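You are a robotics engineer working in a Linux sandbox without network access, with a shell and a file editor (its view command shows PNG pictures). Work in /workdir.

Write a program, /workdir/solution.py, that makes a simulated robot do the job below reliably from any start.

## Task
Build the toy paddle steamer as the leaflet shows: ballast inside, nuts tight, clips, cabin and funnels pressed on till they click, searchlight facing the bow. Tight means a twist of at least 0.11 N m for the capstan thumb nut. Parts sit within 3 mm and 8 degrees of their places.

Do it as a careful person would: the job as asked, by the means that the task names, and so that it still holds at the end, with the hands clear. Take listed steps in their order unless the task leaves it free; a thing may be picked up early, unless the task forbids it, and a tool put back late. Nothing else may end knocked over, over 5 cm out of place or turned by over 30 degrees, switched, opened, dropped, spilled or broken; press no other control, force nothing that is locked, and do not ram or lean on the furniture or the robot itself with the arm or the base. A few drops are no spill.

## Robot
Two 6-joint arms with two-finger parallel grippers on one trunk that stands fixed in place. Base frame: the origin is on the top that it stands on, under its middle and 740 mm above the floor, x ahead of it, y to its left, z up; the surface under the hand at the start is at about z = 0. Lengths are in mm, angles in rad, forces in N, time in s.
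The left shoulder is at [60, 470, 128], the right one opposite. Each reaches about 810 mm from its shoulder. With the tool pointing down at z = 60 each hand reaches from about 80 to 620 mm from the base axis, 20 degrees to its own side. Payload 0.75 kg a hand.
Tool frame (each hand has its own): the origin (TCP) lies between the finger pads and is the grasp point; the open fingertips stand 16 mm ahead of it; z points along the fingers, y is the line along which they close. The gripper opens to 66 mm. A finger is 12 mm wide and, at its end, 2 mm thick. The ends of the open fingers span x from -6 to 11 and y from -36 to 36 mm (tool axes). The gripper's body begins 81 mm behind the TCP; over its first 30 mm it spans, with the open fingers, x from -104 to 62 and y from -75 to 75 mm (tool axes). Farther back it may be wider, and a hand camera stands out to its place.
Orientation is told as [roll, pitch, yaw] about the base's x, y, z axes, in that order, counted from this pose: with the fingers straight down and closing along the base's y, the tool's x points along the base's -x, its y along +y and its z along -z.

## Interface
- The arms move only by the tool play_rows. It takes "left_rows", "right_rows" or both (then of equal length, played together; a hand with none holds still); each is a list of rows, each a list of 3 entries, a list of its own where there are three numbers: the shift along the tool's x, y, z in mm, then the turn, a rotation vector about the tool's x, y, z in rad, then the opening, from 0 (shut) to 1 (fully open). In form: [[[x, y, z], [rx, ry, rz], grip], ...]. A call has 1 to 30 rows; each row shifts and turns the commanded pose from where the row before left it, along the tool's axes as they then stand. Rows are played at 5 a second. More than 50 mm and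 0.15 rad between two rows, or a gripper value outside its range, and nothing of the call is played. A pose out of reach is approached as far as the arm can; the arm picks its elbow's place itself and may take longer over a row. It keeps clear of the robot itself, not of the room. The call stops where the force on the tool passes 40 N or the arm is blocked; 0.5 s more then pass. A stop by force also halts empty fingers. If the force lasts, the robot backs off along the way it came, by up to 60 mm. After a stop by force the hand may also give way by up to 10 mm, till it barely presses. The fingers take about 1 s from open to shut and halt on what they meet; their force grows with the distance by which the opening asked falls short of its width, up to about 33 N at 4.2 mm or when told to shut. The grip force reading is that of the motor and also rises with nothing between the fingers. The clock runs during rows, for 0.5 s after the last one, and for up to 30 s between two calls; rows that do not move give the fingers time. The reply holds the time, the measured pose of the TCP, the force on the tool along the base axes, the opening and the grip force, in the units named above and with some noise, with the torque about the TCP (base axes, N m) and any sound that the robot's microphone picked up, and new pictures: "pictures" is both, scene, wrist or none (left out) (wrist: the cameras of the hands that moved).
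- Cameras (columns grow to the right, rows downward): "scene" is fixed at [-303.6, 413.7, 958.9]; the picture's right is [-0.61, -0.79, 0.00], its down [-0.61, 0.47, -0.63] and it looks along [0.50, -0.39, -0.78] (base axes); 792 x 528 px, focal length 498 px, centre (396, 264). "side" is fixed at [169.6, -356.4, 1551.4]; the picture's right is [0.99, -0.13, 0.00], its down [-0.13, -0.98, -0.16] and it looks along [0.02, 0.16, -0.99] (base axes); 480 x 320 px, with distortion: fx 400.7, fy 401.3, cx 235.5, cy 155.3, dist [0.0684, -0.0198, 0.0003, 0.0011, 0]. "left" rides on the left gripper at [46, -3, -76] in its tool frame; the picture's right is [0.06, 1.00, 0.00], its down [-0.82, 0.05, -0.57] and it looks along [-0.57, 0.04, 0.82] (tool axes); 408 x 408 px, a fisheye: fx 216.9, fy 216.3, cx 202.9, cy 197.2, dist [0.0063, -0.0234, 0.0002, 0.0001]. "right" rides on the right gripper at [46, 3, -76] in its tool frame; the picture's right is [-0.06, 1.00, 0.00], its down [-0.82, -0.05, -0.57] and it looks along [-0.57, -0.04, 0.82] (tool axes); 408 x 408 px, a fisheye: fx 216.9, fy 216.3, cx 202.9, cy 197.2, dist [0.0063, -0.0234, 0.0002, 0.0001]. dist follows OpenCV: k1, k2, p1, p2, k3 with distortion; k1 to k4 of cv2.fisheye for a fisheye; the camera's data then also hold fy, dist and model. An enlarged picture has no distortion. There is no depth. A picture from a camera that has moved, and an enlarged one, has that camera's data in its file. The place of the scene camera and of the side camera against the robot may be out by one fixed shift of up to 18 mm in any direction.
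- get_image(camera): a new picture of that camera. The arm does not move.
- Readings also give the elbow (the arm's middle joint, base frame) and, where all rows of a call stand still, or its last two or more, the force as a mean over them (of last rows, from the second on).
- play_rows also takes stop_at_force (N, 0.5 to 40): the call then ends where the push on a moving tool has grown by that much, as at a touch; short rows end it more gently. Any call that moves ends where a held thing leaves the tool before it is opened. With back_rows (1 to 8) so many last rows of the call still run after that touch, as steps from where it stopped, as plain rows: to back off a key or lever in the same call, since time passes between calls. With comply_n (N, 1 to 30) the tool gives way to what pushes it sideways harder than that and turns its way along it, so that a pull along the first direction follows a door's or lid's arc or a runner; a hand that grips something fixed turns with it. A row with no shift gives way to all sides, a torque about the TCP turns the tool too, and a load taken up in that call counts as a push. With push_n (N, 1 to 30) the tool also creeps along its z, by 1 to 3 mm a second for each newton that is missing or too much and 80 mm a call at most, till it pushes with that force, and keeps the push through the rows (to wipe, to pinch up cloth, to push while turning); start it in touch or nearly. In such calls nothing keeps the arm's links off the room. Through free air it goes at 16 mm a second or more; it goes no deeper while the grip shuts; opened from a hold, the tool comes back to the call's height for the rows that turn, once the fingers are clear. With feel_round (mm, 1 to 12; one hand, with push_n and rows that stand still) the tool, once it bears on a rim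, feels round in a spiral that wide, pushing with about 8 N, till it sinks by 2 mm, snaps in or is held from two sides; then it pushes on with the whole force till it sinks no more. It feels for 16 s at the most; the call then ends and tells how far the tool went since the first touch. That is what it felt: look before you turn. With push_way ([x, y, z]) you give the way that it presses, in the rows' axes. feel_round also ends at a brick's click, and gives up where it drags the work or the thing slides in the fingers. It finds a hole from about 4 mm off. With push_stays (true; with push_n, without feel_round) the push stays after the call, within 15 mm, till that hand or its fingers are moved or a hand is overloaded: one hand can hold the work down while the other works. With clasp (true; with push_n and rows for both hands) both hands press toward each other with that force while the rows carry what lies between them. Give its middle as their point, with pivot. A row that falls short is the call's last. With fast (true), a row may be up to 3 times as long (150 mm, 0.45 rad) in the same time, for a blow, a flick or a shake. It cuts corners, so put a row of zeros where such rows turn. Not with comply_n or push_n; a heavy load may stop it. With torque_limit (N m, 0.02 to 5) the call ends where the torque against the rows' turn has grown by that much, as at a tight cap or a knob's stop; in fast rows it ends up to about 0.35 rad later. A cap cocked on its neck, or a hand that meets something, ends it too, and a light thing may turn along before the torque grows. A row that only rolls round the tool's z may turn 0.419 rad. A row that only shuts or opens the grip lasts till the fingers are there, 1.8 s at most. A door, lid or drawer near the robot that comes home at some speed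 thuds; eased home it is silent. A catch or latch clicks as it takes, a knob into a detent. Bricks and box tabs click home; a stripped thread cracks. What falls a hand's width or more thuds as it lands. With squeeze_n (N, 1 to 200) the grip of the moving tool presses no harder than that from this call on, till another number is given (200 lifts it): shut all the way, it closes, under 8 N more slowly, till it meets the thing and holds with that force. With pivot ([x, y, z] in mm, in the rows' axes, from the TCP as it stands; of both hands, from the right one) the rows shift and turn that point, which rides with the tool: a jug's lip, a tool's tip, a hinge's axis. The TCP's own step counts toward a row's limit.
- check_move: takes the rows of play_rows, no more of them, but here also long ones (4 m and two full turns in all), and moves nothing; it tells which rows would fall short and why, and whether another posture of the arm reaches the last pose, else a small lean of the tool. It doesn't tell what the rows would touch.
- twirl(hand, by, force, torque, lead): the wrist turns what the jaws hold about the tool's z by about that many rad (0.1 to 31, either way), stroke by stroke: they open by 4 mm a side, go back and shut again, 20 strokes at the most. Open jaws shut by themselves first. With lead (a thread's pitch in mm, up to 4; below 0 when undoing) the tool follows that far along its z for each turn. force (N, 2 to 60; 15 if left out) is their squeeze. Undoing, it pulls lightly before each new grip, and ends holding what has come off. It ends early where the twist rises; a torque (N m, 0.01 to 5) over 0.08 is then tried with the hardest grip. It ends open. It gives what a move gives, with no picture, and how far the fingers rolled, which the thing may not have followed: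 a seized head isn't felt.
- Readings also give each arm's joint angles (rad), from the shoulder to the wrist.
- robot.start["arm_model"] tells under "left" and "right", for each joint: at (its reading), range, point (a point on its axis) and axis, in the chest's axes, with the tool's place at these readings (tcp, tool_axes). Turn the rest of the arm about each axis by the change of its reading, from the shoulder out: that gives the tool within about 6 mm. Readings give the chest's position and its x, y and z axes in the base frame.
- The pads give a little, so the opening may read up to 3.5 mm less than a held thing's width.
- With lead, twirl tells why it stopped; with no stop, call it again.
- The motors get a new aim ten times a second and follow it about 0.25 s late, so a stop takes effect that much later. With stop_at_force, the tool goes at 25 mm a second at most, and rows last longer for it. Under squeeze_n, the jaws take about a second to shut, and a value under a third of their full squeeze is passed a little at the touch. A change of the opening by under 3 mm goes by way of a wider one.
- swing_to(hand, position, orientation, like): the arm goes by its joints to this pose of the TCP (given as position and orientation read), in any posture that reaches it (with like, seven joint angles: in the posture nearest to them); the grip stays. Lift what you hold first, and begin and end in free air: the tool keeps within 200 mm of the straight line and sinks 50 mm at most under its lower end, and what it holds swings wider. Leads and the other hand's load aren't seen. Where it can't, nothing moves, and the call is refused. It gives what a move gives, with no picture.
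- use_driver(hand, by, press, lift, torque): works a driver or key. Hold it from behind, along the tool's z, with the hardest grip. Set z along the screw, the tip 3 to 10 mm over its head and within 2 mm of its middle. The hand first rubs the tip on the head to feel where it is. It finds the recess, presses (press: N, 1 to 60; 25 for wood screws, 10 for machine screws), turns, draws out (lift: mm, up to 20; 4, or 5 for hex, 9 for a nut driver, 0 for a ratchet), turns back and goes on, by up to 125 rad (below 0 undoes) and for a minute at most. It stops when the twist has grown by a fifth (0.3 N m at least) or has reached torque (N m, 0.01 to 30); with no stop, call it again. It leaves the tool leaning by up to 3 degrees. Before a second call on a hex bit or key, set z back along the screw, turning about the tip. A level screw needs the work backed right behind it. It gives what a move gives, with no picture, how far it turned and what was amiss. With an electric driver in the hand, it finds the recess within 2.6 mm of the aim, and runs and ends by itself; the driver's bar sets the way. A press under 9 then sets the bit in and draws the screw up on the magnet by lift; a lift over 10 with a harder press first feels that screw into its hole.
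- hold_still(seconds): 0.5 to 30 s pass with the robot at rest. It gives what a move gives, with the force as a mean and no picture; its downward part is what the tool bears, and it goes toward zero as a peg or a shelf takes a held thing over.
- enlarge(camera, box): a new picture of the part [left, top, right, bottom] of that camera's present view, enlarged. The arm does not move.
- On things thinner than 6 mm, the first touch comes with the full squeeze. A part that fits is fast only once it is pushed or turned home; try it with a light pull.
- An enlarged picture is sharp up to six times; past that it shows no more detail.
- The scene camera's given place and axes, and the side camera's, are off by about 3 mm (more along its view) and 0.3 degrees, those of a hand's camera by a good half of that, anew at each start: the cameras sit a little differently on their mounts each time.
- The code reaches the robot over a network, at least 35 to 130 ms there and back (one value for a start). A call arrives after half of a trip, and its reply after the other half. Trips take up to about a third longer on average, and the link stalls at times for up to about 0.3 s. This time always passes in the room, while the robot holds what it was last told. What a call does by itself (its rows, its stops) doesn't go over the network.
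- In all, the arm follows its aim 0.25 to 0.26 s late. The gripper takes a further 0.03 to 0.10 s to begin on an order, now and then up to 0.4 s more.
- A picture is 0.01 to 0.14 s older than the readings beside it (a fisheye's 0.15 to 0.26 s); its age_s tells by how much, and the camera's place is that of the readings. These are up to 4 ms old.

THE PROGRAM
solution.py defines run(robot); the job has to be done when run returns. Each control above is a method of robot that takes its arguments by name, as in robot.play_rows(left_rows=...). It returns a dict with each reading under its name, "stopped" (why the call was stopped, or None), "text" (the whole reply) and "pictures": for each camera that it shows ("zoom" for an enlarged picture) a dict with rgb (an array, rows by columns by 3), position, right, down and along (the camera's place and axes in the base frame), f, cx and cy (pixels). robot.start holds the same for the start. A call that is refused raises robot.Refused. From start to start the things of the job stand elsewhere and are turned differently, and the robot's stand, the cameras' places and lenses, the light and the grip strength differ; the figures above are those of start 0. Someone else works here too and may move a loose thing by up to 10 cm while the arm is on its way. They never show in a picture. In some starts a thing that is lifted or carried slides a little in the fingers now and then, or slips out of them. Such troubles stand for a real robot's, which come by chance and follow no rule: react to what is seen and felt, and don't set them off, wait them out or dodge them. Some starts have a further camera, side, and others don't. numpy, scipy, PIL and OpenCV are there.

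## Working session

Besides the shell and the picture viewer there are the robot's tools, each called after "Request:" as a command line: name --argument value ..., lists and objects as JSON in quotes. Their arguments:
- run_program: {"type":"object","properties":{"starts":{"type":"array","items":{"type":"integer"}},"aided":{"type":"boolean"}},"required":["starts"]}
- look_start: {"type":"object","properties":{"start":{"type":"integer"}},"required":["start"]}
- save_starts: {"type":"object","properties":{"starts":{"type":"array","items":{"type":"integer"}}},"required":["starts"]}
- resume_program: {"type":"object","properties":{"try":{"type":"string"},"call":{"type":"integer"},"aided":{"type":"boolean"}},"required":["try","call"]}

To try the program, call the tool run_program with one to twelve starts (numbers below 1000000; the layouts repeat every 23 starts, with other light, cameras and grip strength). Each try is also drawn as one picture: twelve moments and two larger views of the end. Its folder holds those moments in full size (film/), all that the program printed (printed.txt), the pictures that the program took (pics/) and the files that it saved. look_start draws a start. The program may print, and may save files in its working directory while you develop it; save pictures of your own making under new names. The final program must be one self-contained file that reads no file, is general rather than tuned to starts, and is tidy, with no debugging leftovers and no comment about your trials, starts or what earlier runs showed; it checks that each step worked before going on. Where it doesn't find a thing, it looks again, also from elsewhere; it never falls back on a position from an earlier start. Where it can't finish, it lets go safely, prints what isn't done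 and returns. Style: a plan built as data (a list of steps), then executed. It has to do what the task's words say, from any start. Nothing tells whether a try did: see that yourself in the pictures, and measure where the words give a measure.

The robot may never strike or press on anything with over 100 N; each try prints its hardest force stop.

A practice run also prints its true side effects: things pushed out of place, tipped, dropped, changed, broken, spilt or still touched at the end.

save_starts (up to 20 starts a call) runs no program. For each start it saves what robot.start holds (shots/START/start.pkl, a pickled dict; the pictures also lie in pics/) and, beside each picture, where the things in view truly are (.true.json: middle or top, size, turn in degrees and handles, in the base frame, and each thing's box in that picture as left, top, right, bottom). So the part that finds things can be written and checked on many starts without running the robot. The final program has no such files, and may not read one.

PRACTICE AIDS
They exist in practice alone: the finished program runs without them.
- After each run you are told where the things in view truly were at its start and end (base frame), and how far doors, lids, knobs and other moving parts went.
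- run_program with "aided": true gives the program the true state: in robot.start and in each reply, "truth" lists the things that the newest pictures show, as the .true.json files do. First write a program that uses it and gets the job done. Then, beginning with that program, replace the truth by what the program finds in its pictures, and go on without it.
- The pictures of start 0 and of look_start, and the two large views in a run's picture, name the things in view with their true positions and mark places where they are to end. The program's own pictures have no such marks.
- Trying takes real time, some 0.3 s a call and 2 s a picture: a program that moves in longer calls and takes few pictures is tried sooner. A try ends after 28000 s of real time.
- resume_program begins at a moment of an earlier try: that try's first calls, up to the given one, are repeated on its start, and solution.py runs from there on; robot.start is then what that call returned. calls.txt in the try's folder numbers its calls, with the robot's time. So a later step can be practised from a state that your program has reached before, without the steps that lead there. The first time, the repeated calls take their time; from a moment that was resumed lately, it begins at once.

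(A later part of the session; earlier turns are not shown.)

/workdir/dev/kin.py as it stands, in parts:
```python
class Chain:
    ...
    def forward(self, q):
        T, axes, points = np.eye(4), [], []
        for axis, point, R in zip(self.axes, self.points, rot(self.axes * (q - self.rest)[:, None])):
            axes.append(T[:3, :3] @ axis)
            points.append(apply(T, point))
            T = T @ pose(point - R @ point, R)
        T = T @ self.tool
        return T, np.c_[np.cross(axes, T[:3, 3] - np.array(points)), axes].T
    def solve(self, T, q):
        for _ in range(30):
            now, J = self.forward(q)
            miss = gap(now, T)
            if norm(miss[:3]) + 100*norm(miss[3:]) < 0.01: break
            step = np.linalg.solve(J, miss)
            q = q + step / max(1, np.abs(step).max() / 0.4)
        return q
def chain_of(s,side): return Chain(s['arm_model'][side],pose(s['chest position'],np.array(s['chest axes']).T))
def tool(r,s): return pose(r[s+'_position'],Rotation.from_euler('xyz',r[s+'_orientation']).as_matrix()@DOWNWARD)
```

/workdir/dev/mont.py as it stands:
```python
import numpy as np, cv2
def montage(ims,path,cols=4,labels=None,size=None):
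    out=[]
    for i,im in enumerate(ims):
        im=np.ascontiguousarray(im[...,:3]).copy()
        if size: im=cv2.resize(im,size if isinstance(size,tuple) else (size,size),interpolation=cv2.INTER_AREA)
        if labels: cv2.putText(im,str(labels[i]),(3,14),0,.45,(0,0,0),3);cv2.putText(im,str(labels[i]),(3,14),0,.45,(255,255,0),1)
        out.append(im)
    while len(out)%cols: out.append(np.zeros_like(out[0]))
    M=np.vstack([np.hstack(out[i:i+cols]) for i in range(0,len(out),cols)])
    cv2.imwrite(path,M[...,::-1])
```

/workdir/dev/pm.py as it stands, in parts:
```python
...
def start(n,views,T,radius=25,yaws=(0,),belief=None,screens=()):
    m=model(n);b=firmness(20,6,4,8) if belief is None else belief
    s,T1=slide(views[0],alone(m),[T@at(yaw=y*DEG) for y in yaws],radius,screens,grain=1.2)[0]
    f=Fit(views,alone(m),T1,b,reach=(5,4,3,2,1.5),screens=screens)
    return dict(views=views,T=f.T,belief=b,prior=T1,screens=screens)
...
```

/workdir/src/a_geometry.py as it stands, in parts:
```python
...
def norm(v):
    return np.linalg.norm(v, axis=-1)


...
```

View /workdir/pics/a.png

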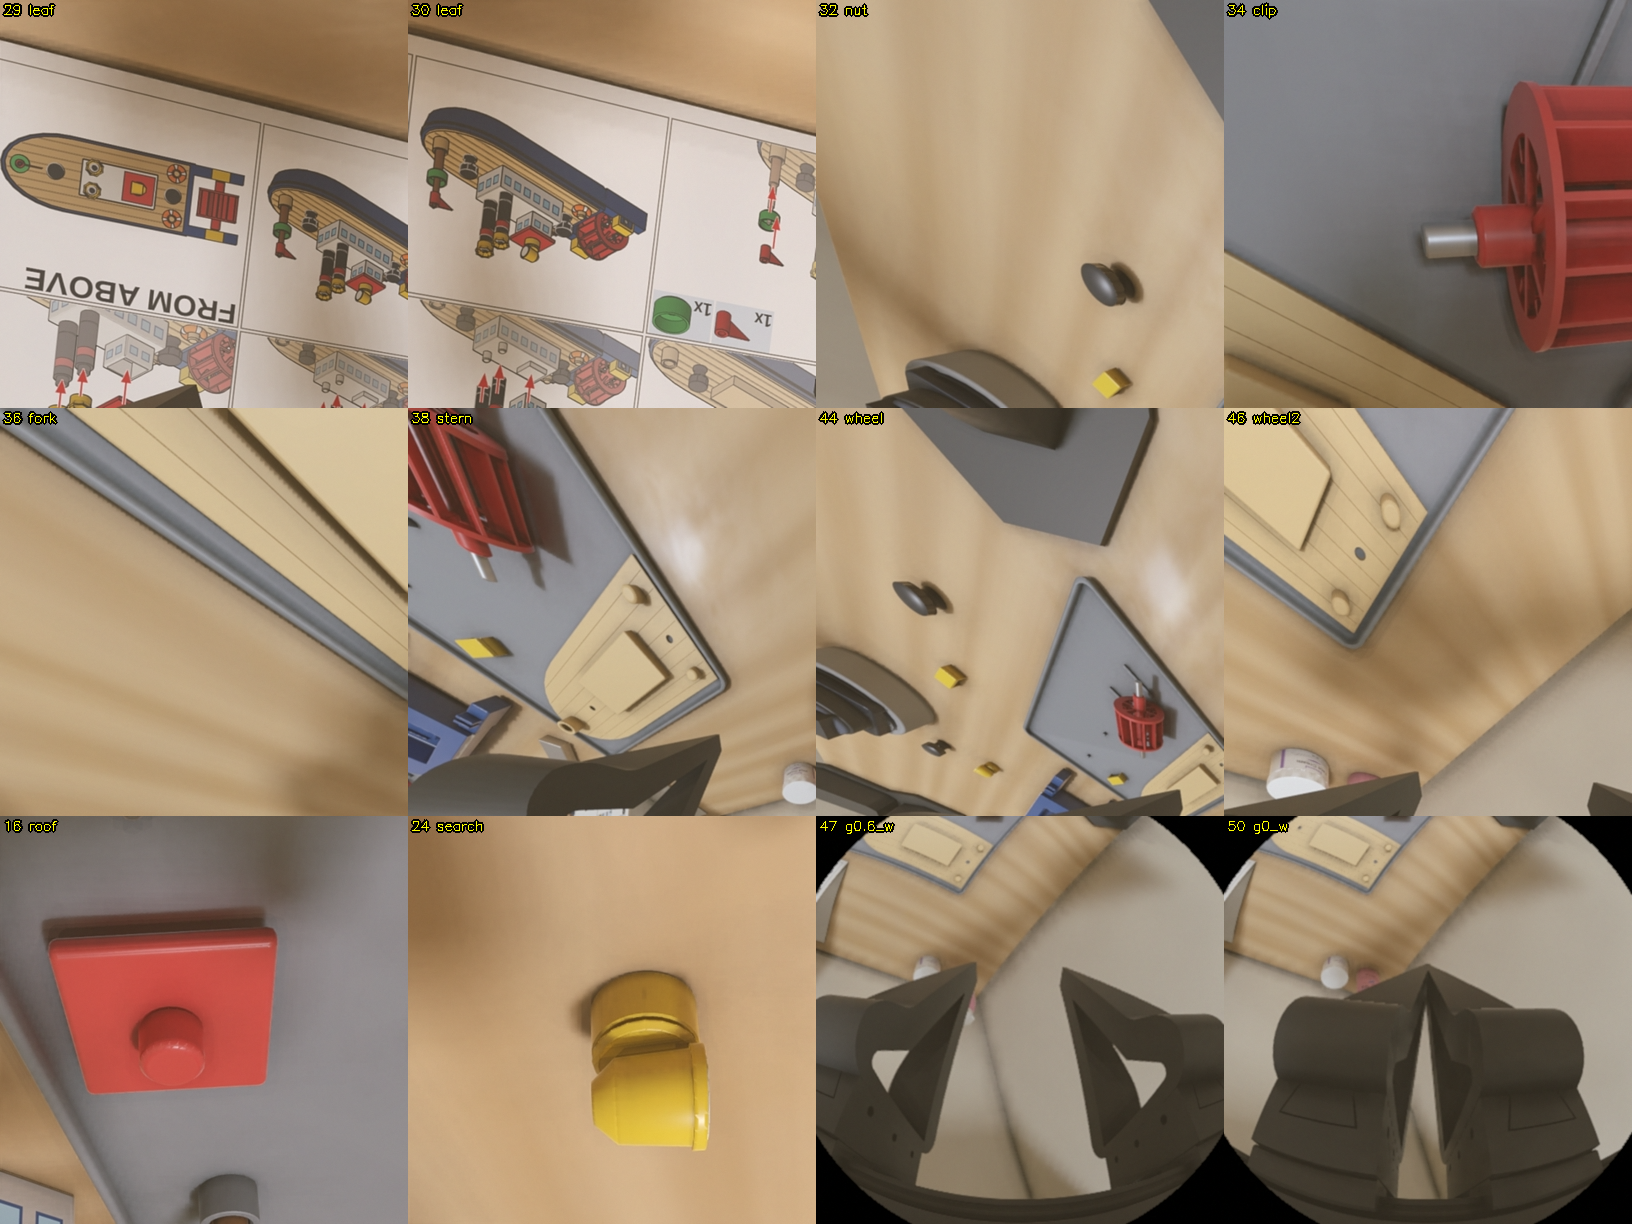

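View /workdir/pics/b.png

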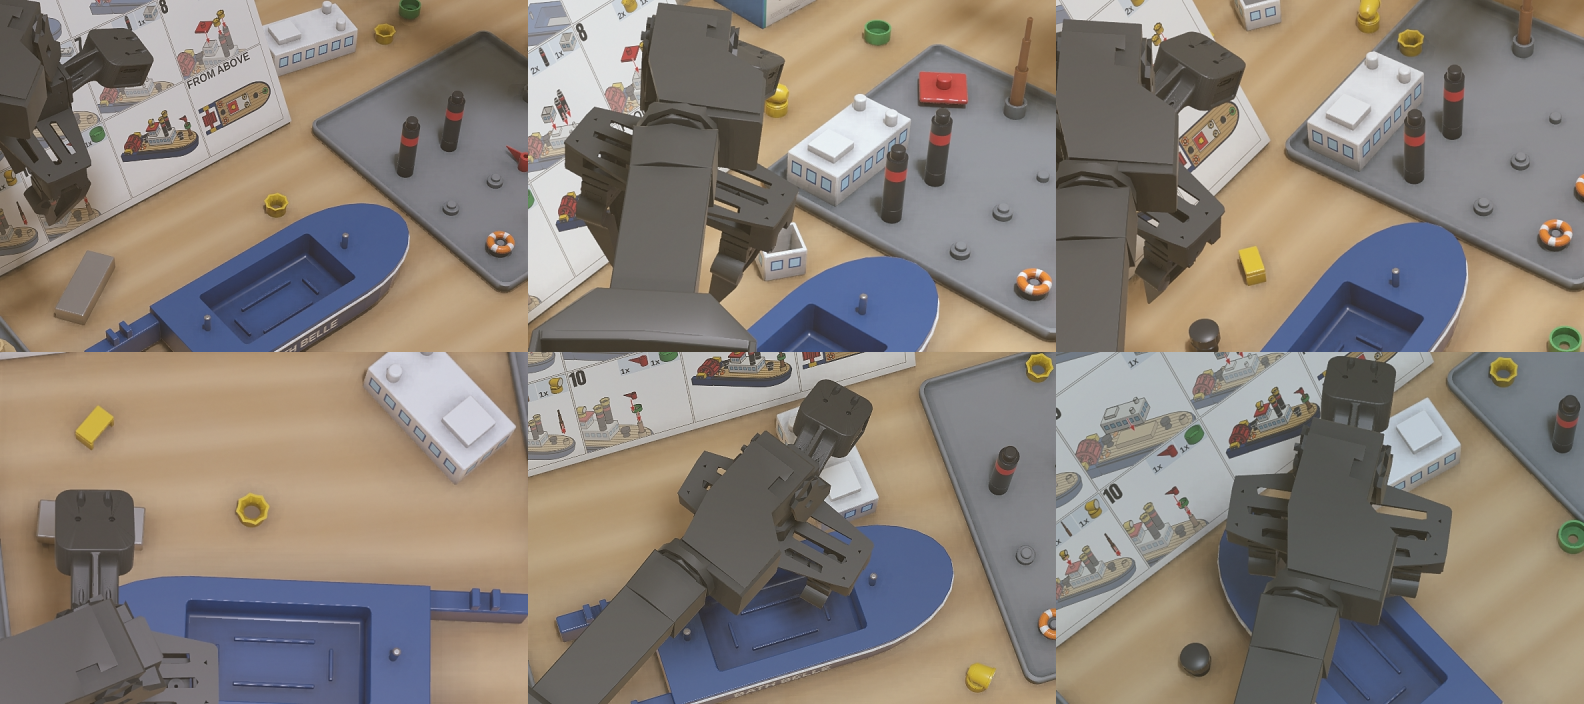

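```bash
cd /workdir && cat > dev/fr1.py <<'E'
exec(open('dev/lib.py').read());exec(open('dev/kin.py').read())
import matplotlib
E
python3 -c "import matplotlib" ; cat > dev/fr1.py <<'E'
exec(open('dev/lib.py').read());exec(open('dev/kin.py').read())
for side in ('right','left'):
  for k in (0,1,4,7,9,13):
    L=pickle.load(open(f'runs/006_start{k}/log.pkl','rb'));s=pickle.load(open(f'runs/006_start{k}/start.pkl','rb'))
    ch=chain_of(s,side);E=[];Tq=[];Q=[];G=[];D=[]
    for tag,sd,r,pic,cmd in L:
        if sd!=side or tag=='hand': continue
        q=np.array(r[side+'_joint angles'])[ch.used];T=tool(r,side)
        q2=ch.solve(T,q);D.append(q2-q)
        if norm(cmd[:3,3]-T[:3,3])>22: continue
        u=ch.solve(cmd,q2);_,J=ch.forward(q2)
        W=np.r_[r[side+'_force'],np.array(r[side+'_wrist_torque'])*1000]
        Tq.append(J.T@W/1000);E.append((u-q2)*1000);G.append(J[2])
    E=np.array(E);Tq=np.array(Tq);G=np.array(G)
    out=[]
    for j in range(6):
        A=np.c_[E[:,j],np.ones(len(E)),G[:,j]];c=np.linalg.lstsq(A,Tq[:,j],rcond=None)[0]
        out.append(f'k={-c[0]*1000:.0f} sd={np.std(A@c-Tq[:,j]):.2f} [{np.percentile(Tq[:,j],8):.2f},{np.percentile(Tq[:,j],92):.2f}]')
    print(side,k,len(E),' | '.join(out))
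print(np.array(D).std(0)*1000,np.array(D).mean(0)*1000)
print(s['arm_model']['right'])
print(L[-2][2])
E
python3 dev/fr1.py
```

```text
right 0 29 k=52 sd=0.35 [-0.48,0.52] | k=-18 sd=0.53 [-0.56,1.22] | k=230 sd=1.22 [-3.12,3.24] | k=16 sd=0.12 [-0.16,0.16] | k=-167 sd=1.23 [-1.95,1.80] | k=3 sd=0.03 [-0.05,0.04]
right 1 14 k=71 sd=0.18 [-0.35,0.45] | k=-49 sd=0.65 [-0.81,2.19] | k=277 sd=1.48 [-3.54,4.17] | k=8 sd=0.10 [-0.18,0.17] | k=-230 sd=1.45 [-2.59,3.17] | k=3 sd=0.01 [-0.03,0.03]
right 4 29 k=30 sd=0.29 [-0.43,0.36] | k=-23 sd=0.43 [-0.35,1.22] | k=246 sd=1.63 [-2.72,3.11] | k=-6 sd=0.09 [-0.11,0.12] | k=-143 sd=1.44 [-1.85,1.94] | k=2 sd=0.03 [-0.03,0.05]
right 7 29 k=44 sd=0.32 [-0.20,0.60] | k=-37 sd=0.46 [-0.90,1.55] | k=130 sd=2.26 [-3.36,3.63] | k=7 sd=0.12 [-0.19,0.16] | k=-128 sd=1.46 [-2.16,2.45] | k=4 sd=0.03 [-0.04,0.05]
right 9 8 k=-2 sd=0.21 [0.02,0.49] | k=-59 sd=0.78 [-1.44,2.16] | k=16 sd=3.17 [-4.23,4.02] | k=-6 sd=0.05 [-0.06,0.15] | k=-7 sd=2.56 [-3.49,3.02] | k=3 sd=0.01 [-0.02,0.05]Traceback (most recent call last):
  File "<string>", line 1, in <module>
    import matplotlib
ModuleNotFoundError: No module named 'matplotlib'
Traceback (most recent call last):
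  File "/workdir/dev/fr1.py", line 17, in <module>
    A=np.c_[E[:,j],np.ones(len(E)),G[:,j]];c=np.linalg.lstsq(A,Tq[:,j],rcond=None)[0]
            ~^^^^^
IndexError: too many indices for array: array is 1-dimensional, but 2 were indexed
```

```bash
cd /workdir && cat > dev/fr1.py <<'E'
exec(open('dev/lib.py').read());exec(open('dev/kin.py').read())
k=0;side='right'
L=pickle.load(open(f'runs/006_start{k}/log.pkl','rb'));s=pickle.load(open(f'runs/006_start{k}/start.pkl','rb'))
ch=chain_of(s,side)
print(s['arm_model']['right'])
for tag,sd,r,pic,cmd in L:
    if sd!=side or tag=='hand': continue
    q=np.array(r[side+'_joint angles'])[ch.used];T=tool(r,side)
    q2=ch.solve(T,q);u=ch.solve(cmd,q2);_,J=ch.forward(q2)
    W=np.r_[r[side+'_force'],np.array(r[side+'_wrist_torque'])*1000]
    print(tag[0],((u-q2)*1000).round(0),(J.T@W/1000).round(2),W[:3],W[3:]/1000,((q2-q)*1000).round(0))
print(r['text'])
E
python3 dev/fr1.py
```

```text
{'at': [0.2056, -0.12654, 0.0, 1.50727, -0.00175, 1.77168, 0.20298], 'range': [[-3.05433, 3.05433], [-1.81514, 1.22173], [0.0, 0.0], [0.03491, 3.10669], [-3.05433, 3.05433], [-1.8326, 2.19911], [-3.05433, 3.05433]], 'point': [[60.0, -470.0, -48.0], [60.0, -470.0, 0.0], [60.0, -470.0, 0.0], [80.8, -465.7, 305.2], [273.0, -425.6, 342.9], [369.2, -405.5, 361.8], [368.1, -406.0, 257.1]], 'axis': [[0.0, 0.0, 1.0], [-0.2041, 0.979, 0.0], [0.0, 0.0, 0.0], [-0.2041, 0.979, 0.0], [0.9613, 0.2004, 0.1889], [-0.2037, 0.979, -0.0018], [-0.0103, -0.0039, -0.9999]], 'slides': [False, False, False, False, False, False, False], 'tcp': [367.2, -406.3, 162.1], 'tool_axes': [[-1.0, -0.0014, 0.0095], [-0.0014, 1.0, -0.0039], [-0.0095, -0.0039, -0.9999]]}
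p [ -0.   6. -15.  10.  -3. -12.] [-0.43  0.81  2.74 -0.11  1.61  0.04] [-2.8 -6.8 -1.9] [-0.1   0.14 -0.04] [ 0.  0. -0.  1. -0. -1.]
b [ -2.   8. -16.  14.   6.  -1.] [ 0.19  0.78  2.88 -0.04  1.43  0.01] [-4.3 -7.1 -2.7] [ 0.13 -0.15 -0.01] [-1.  0. -1.  1.  1. -0.]
p [ -2.   7. -14.  11.   3.  -1.] [0.54 1.01 2.93 0.16 1.35 0.  ] [-4.9 -6.3 -3.3] [ 0.14 -0.12 -0.01] [ 1.  0. -1. -2.  2. -0.]
b [ -5. -28.   4.   9.  -5. -10.] [ 0.26  0.09 -2.43  0.13 -1.57  0.04] [4.1 7.8 0.4] [-0.13  0.15 -0.05] [-0.  0.  0. -1.  0. -0.]
p [ -3. -26.   2.   7.  -3.  -5.] [ 0.17 -0.57 -3.26 -0.01 -1.78  0.01] [5.  8.6 2.2] [-0.18  0.13 -0.02] [-0.  1. -1.  1.  1. -3.]
p [ -5.   5.  -6.  17.  -2. -11.] [-0.02  0.04  2.46 -0.04  1.68  0.  ] [-4.8 -7.3  0.2] [ 0.03 -0.08  0.  ] [-0. -1.  0. -1.  1.  0.]
p [  3. -25.   5.   8.  -6.  -6.] [ 0.06  0.16 -2.53 -0.02 -1.63 -0.02] [ 4.7  7.8 -0.8] [-0.18  0.08  0.02] [ 0.  0. -2.  1.  1. -2.]
p [ -8. -24.  -6.  14.  -2.  -5.] [ 0.1   1.73  1.6   0.02  0.04 -0.03] [-1. -1. -5.] [ 0.15 -0.14  0.03] [ 1.  0. -1. -0.  0.  0.]
p [-2.  1. -7. 13. -0. -8.] [-0.12  0.31  2.6   0.01  1.61  0.  ] [-3.9 -8.3 -0.5] [ 0.22 -0.06  0.  ] [ 0.  0.  1.  2.  1. -1.]
b [ -1.   7. -12.  18.   4.  -6.] [-0.55  1.08  3.26 -0.34  1.76 -0.01] [-3.  -9.6 -2. ] [ 0.16 -0.11  0.  ] [ 1. -1. -1. -1.  0. -2.]
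p [ -1.   5. -10.  17.   4.  -8.] [ 0.24  0.73  2.86 -0.02  1.63 -0.07] [-4.2 -8.3 -1.3] [ 0.18 -0.1   0.06] [-0. -1.  1.  0. -0.  0.]
b [ -6. -37.  15.   8. -16.  -9.] [ 0.37 -0.53 -3.16  0.15 -1.96  0.05] [4.3 9.7 0.6] [-0.11  0.12 -0.06] [ 0.  1. -0. -1.  0.  0.]
p [ -5. -36.  16.   8. -16.  -8.] [-0.07 -0.07 -2.68 -0.03 -1.84  0.06] [ 4.8  8.6 -0.4] [-0.09  0.09 -0.07] [-0.  0. -1. -1.  1.  1.]
p [ -5. -32.  -5.  13.   0.  -2.] [ 0.15  1.27  0.1  -0.02 -0.67 -0.06] [ 1.2  2.3 -3.3] [ 0.08 -0.11  0.06] [-1.  2. -1. -0.  0.  0.]
p [ -4.   1. -10.  15.   1.  -9.] [-0.36  1.38  3.27 -0.07  1.87  0.04] [-3.7 -9.9 -3.3] [ 0.22 -0.07 -0.04] [ 1. -0.  0.  1.  0. -1.]
p [ -8. -30.   5.  14.  -3. -18.] [-0.14  0.31 -2.69 -0.   -1.9   0.02] [ 6.4  8.  -1.3] [-0.08  0.15 -0.02] [ 0.  0. -2.  2.  1. -1.]
p [ 1.  2. -6. 12. -5. -9.] [-0.31  0.97  3.03 -0.05  1.74  0.03] [-4.5 -8.6 -2.3] [ 0.19 -0.06 -0.03] [-0. -0.  1. -1. -2.  1.]
b [-1.  1. -1. 22. -6. -3.] [-0.03  1.    3.32 -0.15  1.98 -0.02] [-5.2 -9.7 -2.2] [ 0.13 -0.14  0.02] [-0.  1. -1.  0.  2.  0.]
p [-2.  1. -1. 21. -6. -3.] [-0.47  0.59  2.58 -0.33  1.6  -0.04] [-3.4 -8.5 -1.4] [ 0.14 -0.14  0.04] [-0.  1. -1.  0.  2.  0.]
b [ -7. -37.  13.  11. -13. -14.] [-0.04 -0.75 -3.46 -0.1  -2.18 -0.03] [6.6 9.8 1.6] [-0.13  0.15  0.02] [ 0. -0. -0.  0. -1. -0.]
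p [ -6. -38.  15.  15. -16. -12.] [-0.19 -0.27 -2.4  -0.13 -1.58  0.03] [5.2 7.3 0.7] [-0.17  0.12 -0.04] [-1.  1. -3. -0.  2. -1.]
p [ -4. -16.   8.  14.   2.  -5.] [ 0.16 -0.57 -1.83  0.24 -1.15 -0.04] [2.3 5.3 1.1] [ 0.08 -0.07  0.02] [ 0.  1. -0.  1.  1. -1.]
p [  0. -24.   8.   6. -10.   2.] [-0.28 -0.05 -2.63 -0.14 -1.48 -0.01] [5.8 6.5 0.1] [-0.16  0.15  0.01] [-2. -0. -0.  1.  2. -2.]
p [-5.  5. -9. 15. -1. -8.] [-0.12  0.3   2.2  -0.04  1.24 -0.06] [-3.3 -6.5 -1.4] [ 0.1  -0.07  0.07] [ 0.  0.  0. -1.  1. -0.]
p [ -2.   3. -12.   9.  -6.  -7.] [ 0.47  0.38  2.56  0.29  1.75 -0.01] [-4.8 -7.   0. ] [-0.18 -0.01 -0.04] [ 0.  1. -2.  1. -0. -2.]
b [  2.   6. -18.  21.   5.  -2.] [-0.83  0.83  3.16 -0.16  1.82 -0.05] [-2.6 -9.7 -1.4] [ 0.17 -0.11  0.07] [-1. -0.  1.  0. -0.  2.]
p [  0.   5. -18.  19.   6.  -3.] [-0.48  0.6   2.66 -0.04  1.58 -0.03] [-2.7 -8.2 -0.9] [ 0.13 -0.06  0.05] [-1.  0.  1.  2. -1. -2.]
b [ -5. -37.   8.   9. -12. -14.] [ 0.73  0.2  -2.98  0.01 -2.07  0.04] [ 4.3 10.9 -0.8] [-0.11  0.09 -0.06] [-1.  2. -1.  2.  0. -0.]
p [ -4. -36.   5.  12.  -8. -14.] [ 0.79  0.15 -2.8   0.01 -1.87  0.02] [ 3.8 10.3 -0.5] [-0.19  0.09 -0.07] [ 1.  1. -1.  1.  0. -0.]
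time_s: 119.3
left_position: [444.9, 86.6, 242.6]
left_orientation: [0.103, -0.07, -1.609]
left_force: [-0.6, 0.2, 0.1]
left_mean force: [-0.27, 0.69, 0.27]
left_wrist_torque: [-0.04, -0.01, 0.01]
left_gripper_width: 65.9
left_grasp_force: 0.0
left_joint angles: [0.791, 0.82, 0.0, 0.22, -0.021, 1.979, -0.826]
left_elbow: [243.7, 285.8, 289.3]
right_position: [303.5, -37.0, 99.4]
right_orientation: [-0.135, -0.33, 0.885]
right_force: [3.8, 10.3, -0.5]
right_mean force: [4.11, 10.08, -0.03]
right_wrist_torque: [-0.19, 0.09, -0.07]
right_gripper_width: 65.9
right_grasp_force: 0.0
right_joint angles: [1.143, 0.347, 0.0, 1.574, -0.264, 0.951, 0.405]
right_elbow: [125.5, -325.3, 392.1]
right joints allow a turn about the tool's z of: [2.618, -3.316]
chest position: [-0.1, -0.0, 127.9]
chest axes: [[1.0, 0.0, 0.0], [0.0, 1.0, 0.0], [0.0, 0.0, 1.0]]
```

```bash
cd /workdir && cat runs/003_start0/printed.txt | cut -c1-170 | head -70; tail -32 runs/003_start0/solution.py
```

```text
/workdir/runs/003_start0 ['.link', 'solution.py', 'printed.txt', 'pics'] 2
go t 2.2 cmd [ 300. -100.  250.] err [-1.  -3.2 -2. ] rot [-0.6 -0.2  0.2] F [-4.5, -7.1, -4.8] w 65.9 
time_s: 2.2
left_position: [397.2, 470.2, 285.8]
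left_orientation: [0.002, 0.009, 0.002]
left_force: [1.9, -1.4, 2.3]
left_wrist_torque: [0.05, 0.22, 0.04]
left_gripper_width: 65.9
left_grasp_force: 0.1
left_joint angles: [0.0, -0.051, 0.0, 1.438, -0.002, 1.765, 0.002]
left_elbow: [105.6, 468.1, 431.4]
right_position: [299.0, -103.2, 248.0]
right_orientation: [-0.01, -0.003, 0.004]
right_force: [-4.5, -7.1, -4.8]
right_wrist_torque: [0.16, -0.08, 0.01]
right_gripper_width: 65.9
right_grasp_force: 0.0
right_joint angles: [0.997, 0.291, 0.0, 1.112, -0.007, 1.745, 0.991]
right_elbow: [139.7, -351.3, 400.8]
right joints allow a turn about the tool's z of: [1.92, -4.014]
chest position: [-0.1, -0.0, 127.9]
chest axes: [[1.0, 0.0, 0.0], [0.0, 1.0, 0.0], [0.0, 0.0, 1.0]]
down t 3.6 cmd [ 300. -100.  120.] err [0.3 0.4 4.2] rot [-0.2 -0.5  0.4] F [1.0, 1.8, 2.9] w 65.9 
rest t 4.4 cmd [ 300. -100.  120.] err [ 0.  -0.1  2.3] rot [-0.2 -0.4  0.3] F [0.4, 1.4, 3.8] w 65.9 
ax0 t 5.3 cmd [ 301.5 -100.   120. ] err [-1.1 -0.5  2.1] rot [-0.3 -0.4  0.3] F [-1.0, 0.3, 2.9] w 65.9 
ax0 t 6.1 cmd [ 303. -100.  120.] err [-0.8 -1.3 -0.4] rot [-0.5 -0.3  0.1] F [-5.1, -7.6, -0.9] w 65.9 
ax0 t 6.9 cmd [ 304.5 -100.   120. ] err [-1.4 -1.5 -0.9] rot [-0.6 -0.2 -0. ] F [-4.1, -6.4, -1.4] w 65.9 
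ax0 t 7.8 cmd [ 306. -100.  120.] err [-1.7 -2.2 -0.6] rot [-0.6 -0.2 -0. ] F [-3.9, -5.5, -0.7] w 65.9 
ax0 t 8.6 cmd [ 307.5 -100.   120. ] err [-1.  -2.5 -0.2] rot [-0.5 -0.3 -0. ] F [-4.9, -7.3, -1.9] w 65.9 
ax0 t 9.4 cmd [ 309. -100.  120.] err [-1.5 -1.7 -1.2] rot [-0.5 -0.3 -0. ] F [-6.1, -7.8, -1.8] w 65.9 
ax0 t 10.2 cmd [ 307.5 -100.   120. ] err [ 0.1 -1.6 -1.2] rot [-0.5 -0.3 -0. ] F [-0.6, -2.0, 0.9] w 65.9 
ax0 t 11.1 cmd [ 306. -100.  120.] err [ 1.6 -1.6 -1.2] rot [-0.5 -0.3 -0. ] F [-1.5, -1.4, 0.3] w 65.9 
ax0 t 11.9 cmd [ 304.5 -100.   120. ] err [ 2.4 -1.1 -1.2] rot [-0.5 -0.3  0.1] F [1.3, 1.1, 2.0] w 65.9 
ax0 t 12.8 cmd [ 303. -100.  120.] err [ 2.3 -0.2 -1.3] rot [-0.5 -0.3  0.1] F [1.1, 1.0, 1.4] w 65.9 
ax0 t 13.6 cmd [ 301.5 -100.   120. ] err [ 2.2  0.3 -2.1] rot [-0.6 -0.2  0.1] F [2.9, 4.7, 1.6] w 65.9 
ax0 t 14.4 cmd [ 300. -100.  120.] err [ 1.9  0.8 -3.3] rot [-0.7 -0.2  0.1] F [3.9, 4.4, 3.6] w 65.9 
ax0 t 15.2 cmd [ 298.5 -100.   120. ] err [ 2.   0.5 -4.1] rot [-0.8 -0.1  0.1] F [3.6, 5.6, 1.6] w 65.9 
ax0 t 16.1 cmd [ 297. -100.  120.] err [ 2.1  0.6 -4.9] rot [-0.9 -0.   0.1] F [2.7, 4.9, 2.0] w 65.9 
ax0 t 16.9 cmd [ 298.5 -100.   120. ] err [ 0.3  0.2 -5.6] rot [-1.  -0.   0.1] F [2.7, 4.2, 1.5] w 65.9 
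ax0 t 17.7 cmd [ 300. -100.  120.] err [-0.7 -0.2 -5.7] rot [-1. -0.  0.] F [-1.7, -1.1, -1.2] w 65.9 
ax1 t 18.6 cmd [300.  -98.5 120. ] err [-0.6 -1.6 -5.6] rot [-1. -0.  0.] F [-0.8, -1.7, -0.6] w 65.9 
ax1 t 19.4 cmd [300. -97. 120.] err [-0.2 -2.2 -4.5] rot [-0.8 -0.1 -0. ] F [-4.2, -6.4, -2.0] w 65.9 
ax1 t 20.2 cmd [300.  -95.5 120. ] err [ 0.8 -2.6 -2.7] rot [-0.5 -0.3 -0. ] F [-4.6, -6.8, -2.5] w 65.9 
ax1 t 21.1 cmd [300. -94. 120.] err [ 0.6 -2.8 -1.9] rot [-0.4 -0.4  0.1] F [-4.6, -8.3, -2.4] w 65.9 
ax1 t 21.9 cmd [300.  -92.5 120. ] err [ 0.5 -3.1 -1.1] rot [-0.4 -0.4  0.1] F [-5.4, -8.5, -2.4] w 65.9 
ax1 t 22.7 cmd [300. -91. 120.] err [ 1.  -2.7 -1.2] rot [-0.4 -0.3  0.1] F [-5.9, -8.0, -2.8] w 65.9 
ax1 t 23.6 cmd [300.  -92.5 120. ] err [ 1.1 -1.  -1.1] rot [-0.4 -0.4  0.1] F [-1.1, -2.7, -0.1] w 65.9 
ax1 t 24.4 cmd [300. -94. 120.] err [ 1.   0.4 -1.2] rot [-0.4 -0.3  0.1] F [1.0, 1.3, 2.4] w 65.9 
ax1 t 25.2 cmd [300.  -95.5 120. ] err [ 0.2  0.8 -3.1] rot [-0.7 -0.2  0.1] F [3.2, 5.1, 2.2] w 65.9 
ax1 t 26.1 cmd [300. -97. 120.] err [ 0.5  0.9 -3.9] rot [-0.9 -0.1 -0. ] F [2.9, 5.6, 2.1] w 65.9 
ax1 t 26.9 cmd [300.  -98.5 120. ] err [ 0.6  1.1 -5.7] rot [-1. -0.  0.] F [3.0, 5.8, 1.8] w 65.9 
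ax1 t 27.7 cmd [ 300. -100.  120.] err [ 0.5  0.  -8.7] rot [-1.3  0.2  0. ] F [4.3, 7.6, 1.2] w 65.9 
ax1 t 28.5 cmd [ 300.  -101.5  120. ] err [  0.2  -0.1 -10.2] rot [-1.5  0.3  0. ] F [4.7, 8.7, 0.9] w 65.9 
ax1 t 29.4 cmd [ 300. -103.  120.] err [  0.2   1.2 -10.3] rot [-1.5  0.3  0. ] F [4.2, 8.4, 0.7] w 65.9 
ax1 t 30.2 cmd [ 300.  -101.5  120. ] err [  0.2  -0.3 -10.3] rot [-1.5  0.3  0. ] F [4.0, 5.1, 0.5] w 65.9 
ax1 t 31.0 cmd [ 300. -100.  120.] err [  0.2  -1.9 -10.2] rot [-1.5  0.3  0. ] F [0.3, 2.1, -1.2] w 65.9 
ax2 t 31.8 cmd [ 300.  -100.   121.5] err [  0.1  -1.9 -11.5] rot [-1.5  0.3  0. ] F [-0.2, -0.9, -2.8] w 65.9 
ax2 t 32.7 cmd [ 300. -100.  123.] err [  0.   -2.4 -13. ] rot [-1.7  0.4  0. ] F [-0.4, -1.3, -4.6] w 65.9 
ax2 t 33.5 cmd [ 300.  -100.   124.5] err [ -0.2  -2.4 -13.2] rot [-1.7  0.5  0. ] F [-1.7, -2.7, -3.9] w 65.9 
ax2 t 34.3 cmd [ 300. -100.  126.] err [ -0.1  -2.4 -13.8] rot [-1.8  0.5  0. ] F [-0.7, -2.7, -3.8] w 65.9 
ax2 t 35.2 cmd [ 300.  -100.   127.5] err [ -0.1  -2.4 -13.9] rot [-1.8  0.5  0. ] F [-1.4, -2.2, -4.2] w 65.9 
ax2 t 36.0 cmd [ 300. -100.  129.] err [  0.1  -2.1 -14.4] rot [-1.8  0.5  0. ] F [-1.2, -2.4, -4.0] w 65.9 
ax2 t 36.8 cmd [ 300.  -100.   127.5] err [  0.2  -2.  -12.6] rot [-1.8  0.5  0. ] F [0.7, 1.5, -1.6] w 65.9 
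ax2 t 37.7 cmd [ 300. -100.  126.] err [  0.3  -1.9 -10.9] rot [-1.7  0.5  0. ] F [0.4, 0.8, -1.3] w 65.9 
ax2 t 38.5 cmd [ 300.  -100.   124.5] err [ 0.7 -0.9 -9.2] rot [-1.5  0.3  0. ] F [3.6, 4.9, 1.6] w 65.9 
ax2 t 39.3 cmd [ 300. -100.  123.] err [ 1.  -0.5 -7.7] rot [-1.3  0.2  0. ] F [4.2, 5.0, 2.1] w 65.9 
ax2 t 40.1 cmd [ 300.  -100.   121.5] err [ 1.  -0.4 -7.5] rot [-1.2  0.1  0. ] F [3.6, 6.2, 1.6] w 65.9 
ax2 t 41.0 cmd [ 300. -100.  120.] err [ 1.2 -0.5 -6.2] rot [-1.1  0.1  0.1] F [4.1, 6.2, 1.5] w 65.9 
ax2 t 41.8 cmd [ 300.  -100.   118.5] err [ 1.2 -0.2 -5.8] rot [-1.  -0.   0.1] F [3.1, 5.6, 2.8] w 65.9 
ax2 t 42.6 cmd [ 300. -100.  117.] err [ 1.3  0.  -5. ] rot [-0.9 -0.1  0.1] F [3.6, 5.9, 2.6] w 65.9 
        l=s.last;d=s.side
        print(tag,'t',l['time_s'],'cmd',s.p.round(1),'err',(s.pos()-s.p).round(1),'rot',np.degrees(Rot.from_matrix(s.rot()@s.R.T).as_rotvec()).round(1),'F',l[d+'_force'],'w',l[d+'_gripper_width'],l['stopped'] or '')
def run(robot):
    t0=time.time()
    print(os.getcwd(),os.listdir('.'),os.cpu_count())
    h=H(robot,'right')
    h.go([300,-100,250],[0,0,0]);h.show('go')
    print(h.last['text'])
    h.go([300,-100,120]);h.show('down')
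    h.go(h.p);h.show('rest')
    for ax in range(3):
        for d in [1]*6+[-1]*8+[1,1]:
            e=np.zeros(3);e[ax]=d*1.5
            h.go(h.p+e);h.show(f'ax{ax}')
    print('real',time.time()-t0)
    for tgt in ([330,-100,120],[300,-100,120],[300,-70,120],[300,-100,120],[300,-100,150],[300,-100,120],[300,-100,90],[300,-100,120]):
        tgt=np.array(tgt,float)
        h.go(tgt);h.show('go')
        rows=[]
        for k,a in enumerate([8,8,6,6,4,4,3,3,2,2,1,1,0]):
            rows+=h.rows(tgt+a*(-1)**k*np.array([.6,.6,.6]),h.R,1.)
        h.play(rows);h.show('  dither')
    print('real',time.time()-t0)
    r=robot.swing_to(hand='right',position=[300,-200,200],orientation=[0,0,1.0]);print(r['text'])
    print('real',time.time()-t0)
    r=robot.get_image(camera='right');print(r['text'])
    print('real',time.time()-t0)
    r=robot.enlarge(camera='right',box=[100,100,300,300]);print(r['text'],{k:(v if k!='rgb' else v.shape) for k,v in r['pictures']['zoom'].items()})
    print('real',time.time()-t0)
    r=robot.enlarge(camera='right',box=[0,0,408,408]);print(r['text'],{k:(v if k!='rgb' else v.shape) for k,v in r['pictures']['zoom'].items()})
    r=robot.enlarge(camera='right',box=[20,20,120,80]);print(r['text'],{k:(v if k!='rgb' else v.shape) for k,v in r['pictures']['zoom'].items()})
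    print('real',time.time()-t0)
```

```bash
cd /workdir && cat > dev/fr1.py <<'E'
exec(open('dev/lib.py').read());exec(open('dev/kin.py').read())
for side in ('right','left'):
  for k in (0,1,4,7,9,13):
    L=pickle.load(open(f'runs/006_start{k}/log.pkl','rb'));s=pickle.load(open(f'runs/006_start{k}/start.pkl','rb'))
    ch=chain_of(s,side);E=[];Tq=[];Q=[];G=[];D=[]
    for tag,sd,r,pic,cmd in L:
        if sd!=side or tag=='hand': continue
        q=np.array(r[side+'_joint angles'])[ch.used];T=tool(r,side)
        q2=ch.solve(T,q);D.append(q2-q)
        if norm(cmd[:3,3]-T[:3,3])>22: break
        u=ch.solve(cmd,q2);_,J=ch.forward(q2)
        F=np.array(r.get(side+'_mean force',r[side+'_force']))
        W=np.r_[F,np.array(r[side+'_wrist_torque'])*1000+np.cross(-205*T[:3,2],F)]
        Tq.append(-J.T@W/1000);E.append((u-q2)*1000);G.append(J[2])
    if len(E)<10: continue
    E=np.array(E);Tq=np.array(Tq);G=np.array(G)
    out=[]
    for j in range(6):
        A=np.c_[E[:,j],np.ones(len(E)),G[:,j]];c=np.linalg.lstsq(A,Tq[:,j],rcond=None)[0]
        out.append(f'k={c[0]*1000:.0f} sd={np.std(A@c-Tq[:,j]):.2f} [{np.percentile(Tq[:,j],8):.2f},{np.percentile(Tq[:,j],92):.2f}]')
    print(side[0],k,len(E),' | '.join(out))
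E
python3 dev/fr1.py
```

```text
r 0 29 k=43 sd=0.17 [-0.19,0.24] | k=78 sd=0.24 [-1.89,1.21] | k=79 sd=0.42 [-1.21,0.91] | k=6 sd=0.04 [-0.07,0.06] | k=23 sd=0.14 [-0.26,0.26] | k=3 sd=0.03 [-0.04,0.05]
r 1 14 k=38 sd=0.14 [-0.12,0.24] | k=76 sd=0.27 [-2.21,1.44] | k=52 sd=0.46 [-1.19,0.73] | k=4 sd=0.02 [-0.04,0.05] | k=17 sd=0.17 [-0.29,0.31] | k=3 sd=0.02 [-0.03,0.03]
r 4 29 k=37 sd=0.19 [-0.28,0.32] | k=82 sd=0.27 [-1.94,1.17] | k=72 sd=0.47 [-0.97,0.69] | k=12 sd=0.04 [-0.07,0.05] | k=29 sd=0.15 [-0.27,0.29] | k=2 sd=0.03 [-0.05,0.03]
r 7 29 k=24 sd=0.15 [-0.21,0.24] | k=75 sd=0.52 [-2.19,1.30] | k=45 sd=0.66 [-1.16,1.03] | k=4 sd=0.04 [-0.06,0.06] | k=15 sd=0.19 [-0.27,0.27] | k=5 sd=0.03 [-0.05,0.04]
l 9 29 k=0 sd=0.15 [-0.18,0.20] | k=24 sd=1.44 [-2.39,1.24] | k=4 sd=0.79 [-1.11,0.86] | k=2 sd=0.04 [-0.06,0.06] | k=-2 sd=0.20 [-0.24,0.24] | k=0 sd=0.03 [-0.04,0.05]
l 13 29 k=48 sd=0.16 [-0.24,0.27] | k=81 sd=0.25 [-2.07,1.25] | k=89 sd=0.35 [-0.97,0.72] | k=4 sd=0.04 [-0.08,0.09] | k=30 sd=0.12 [-0.25,0.28] | k=3 sd=0.03 [-0.04,0.04]
```

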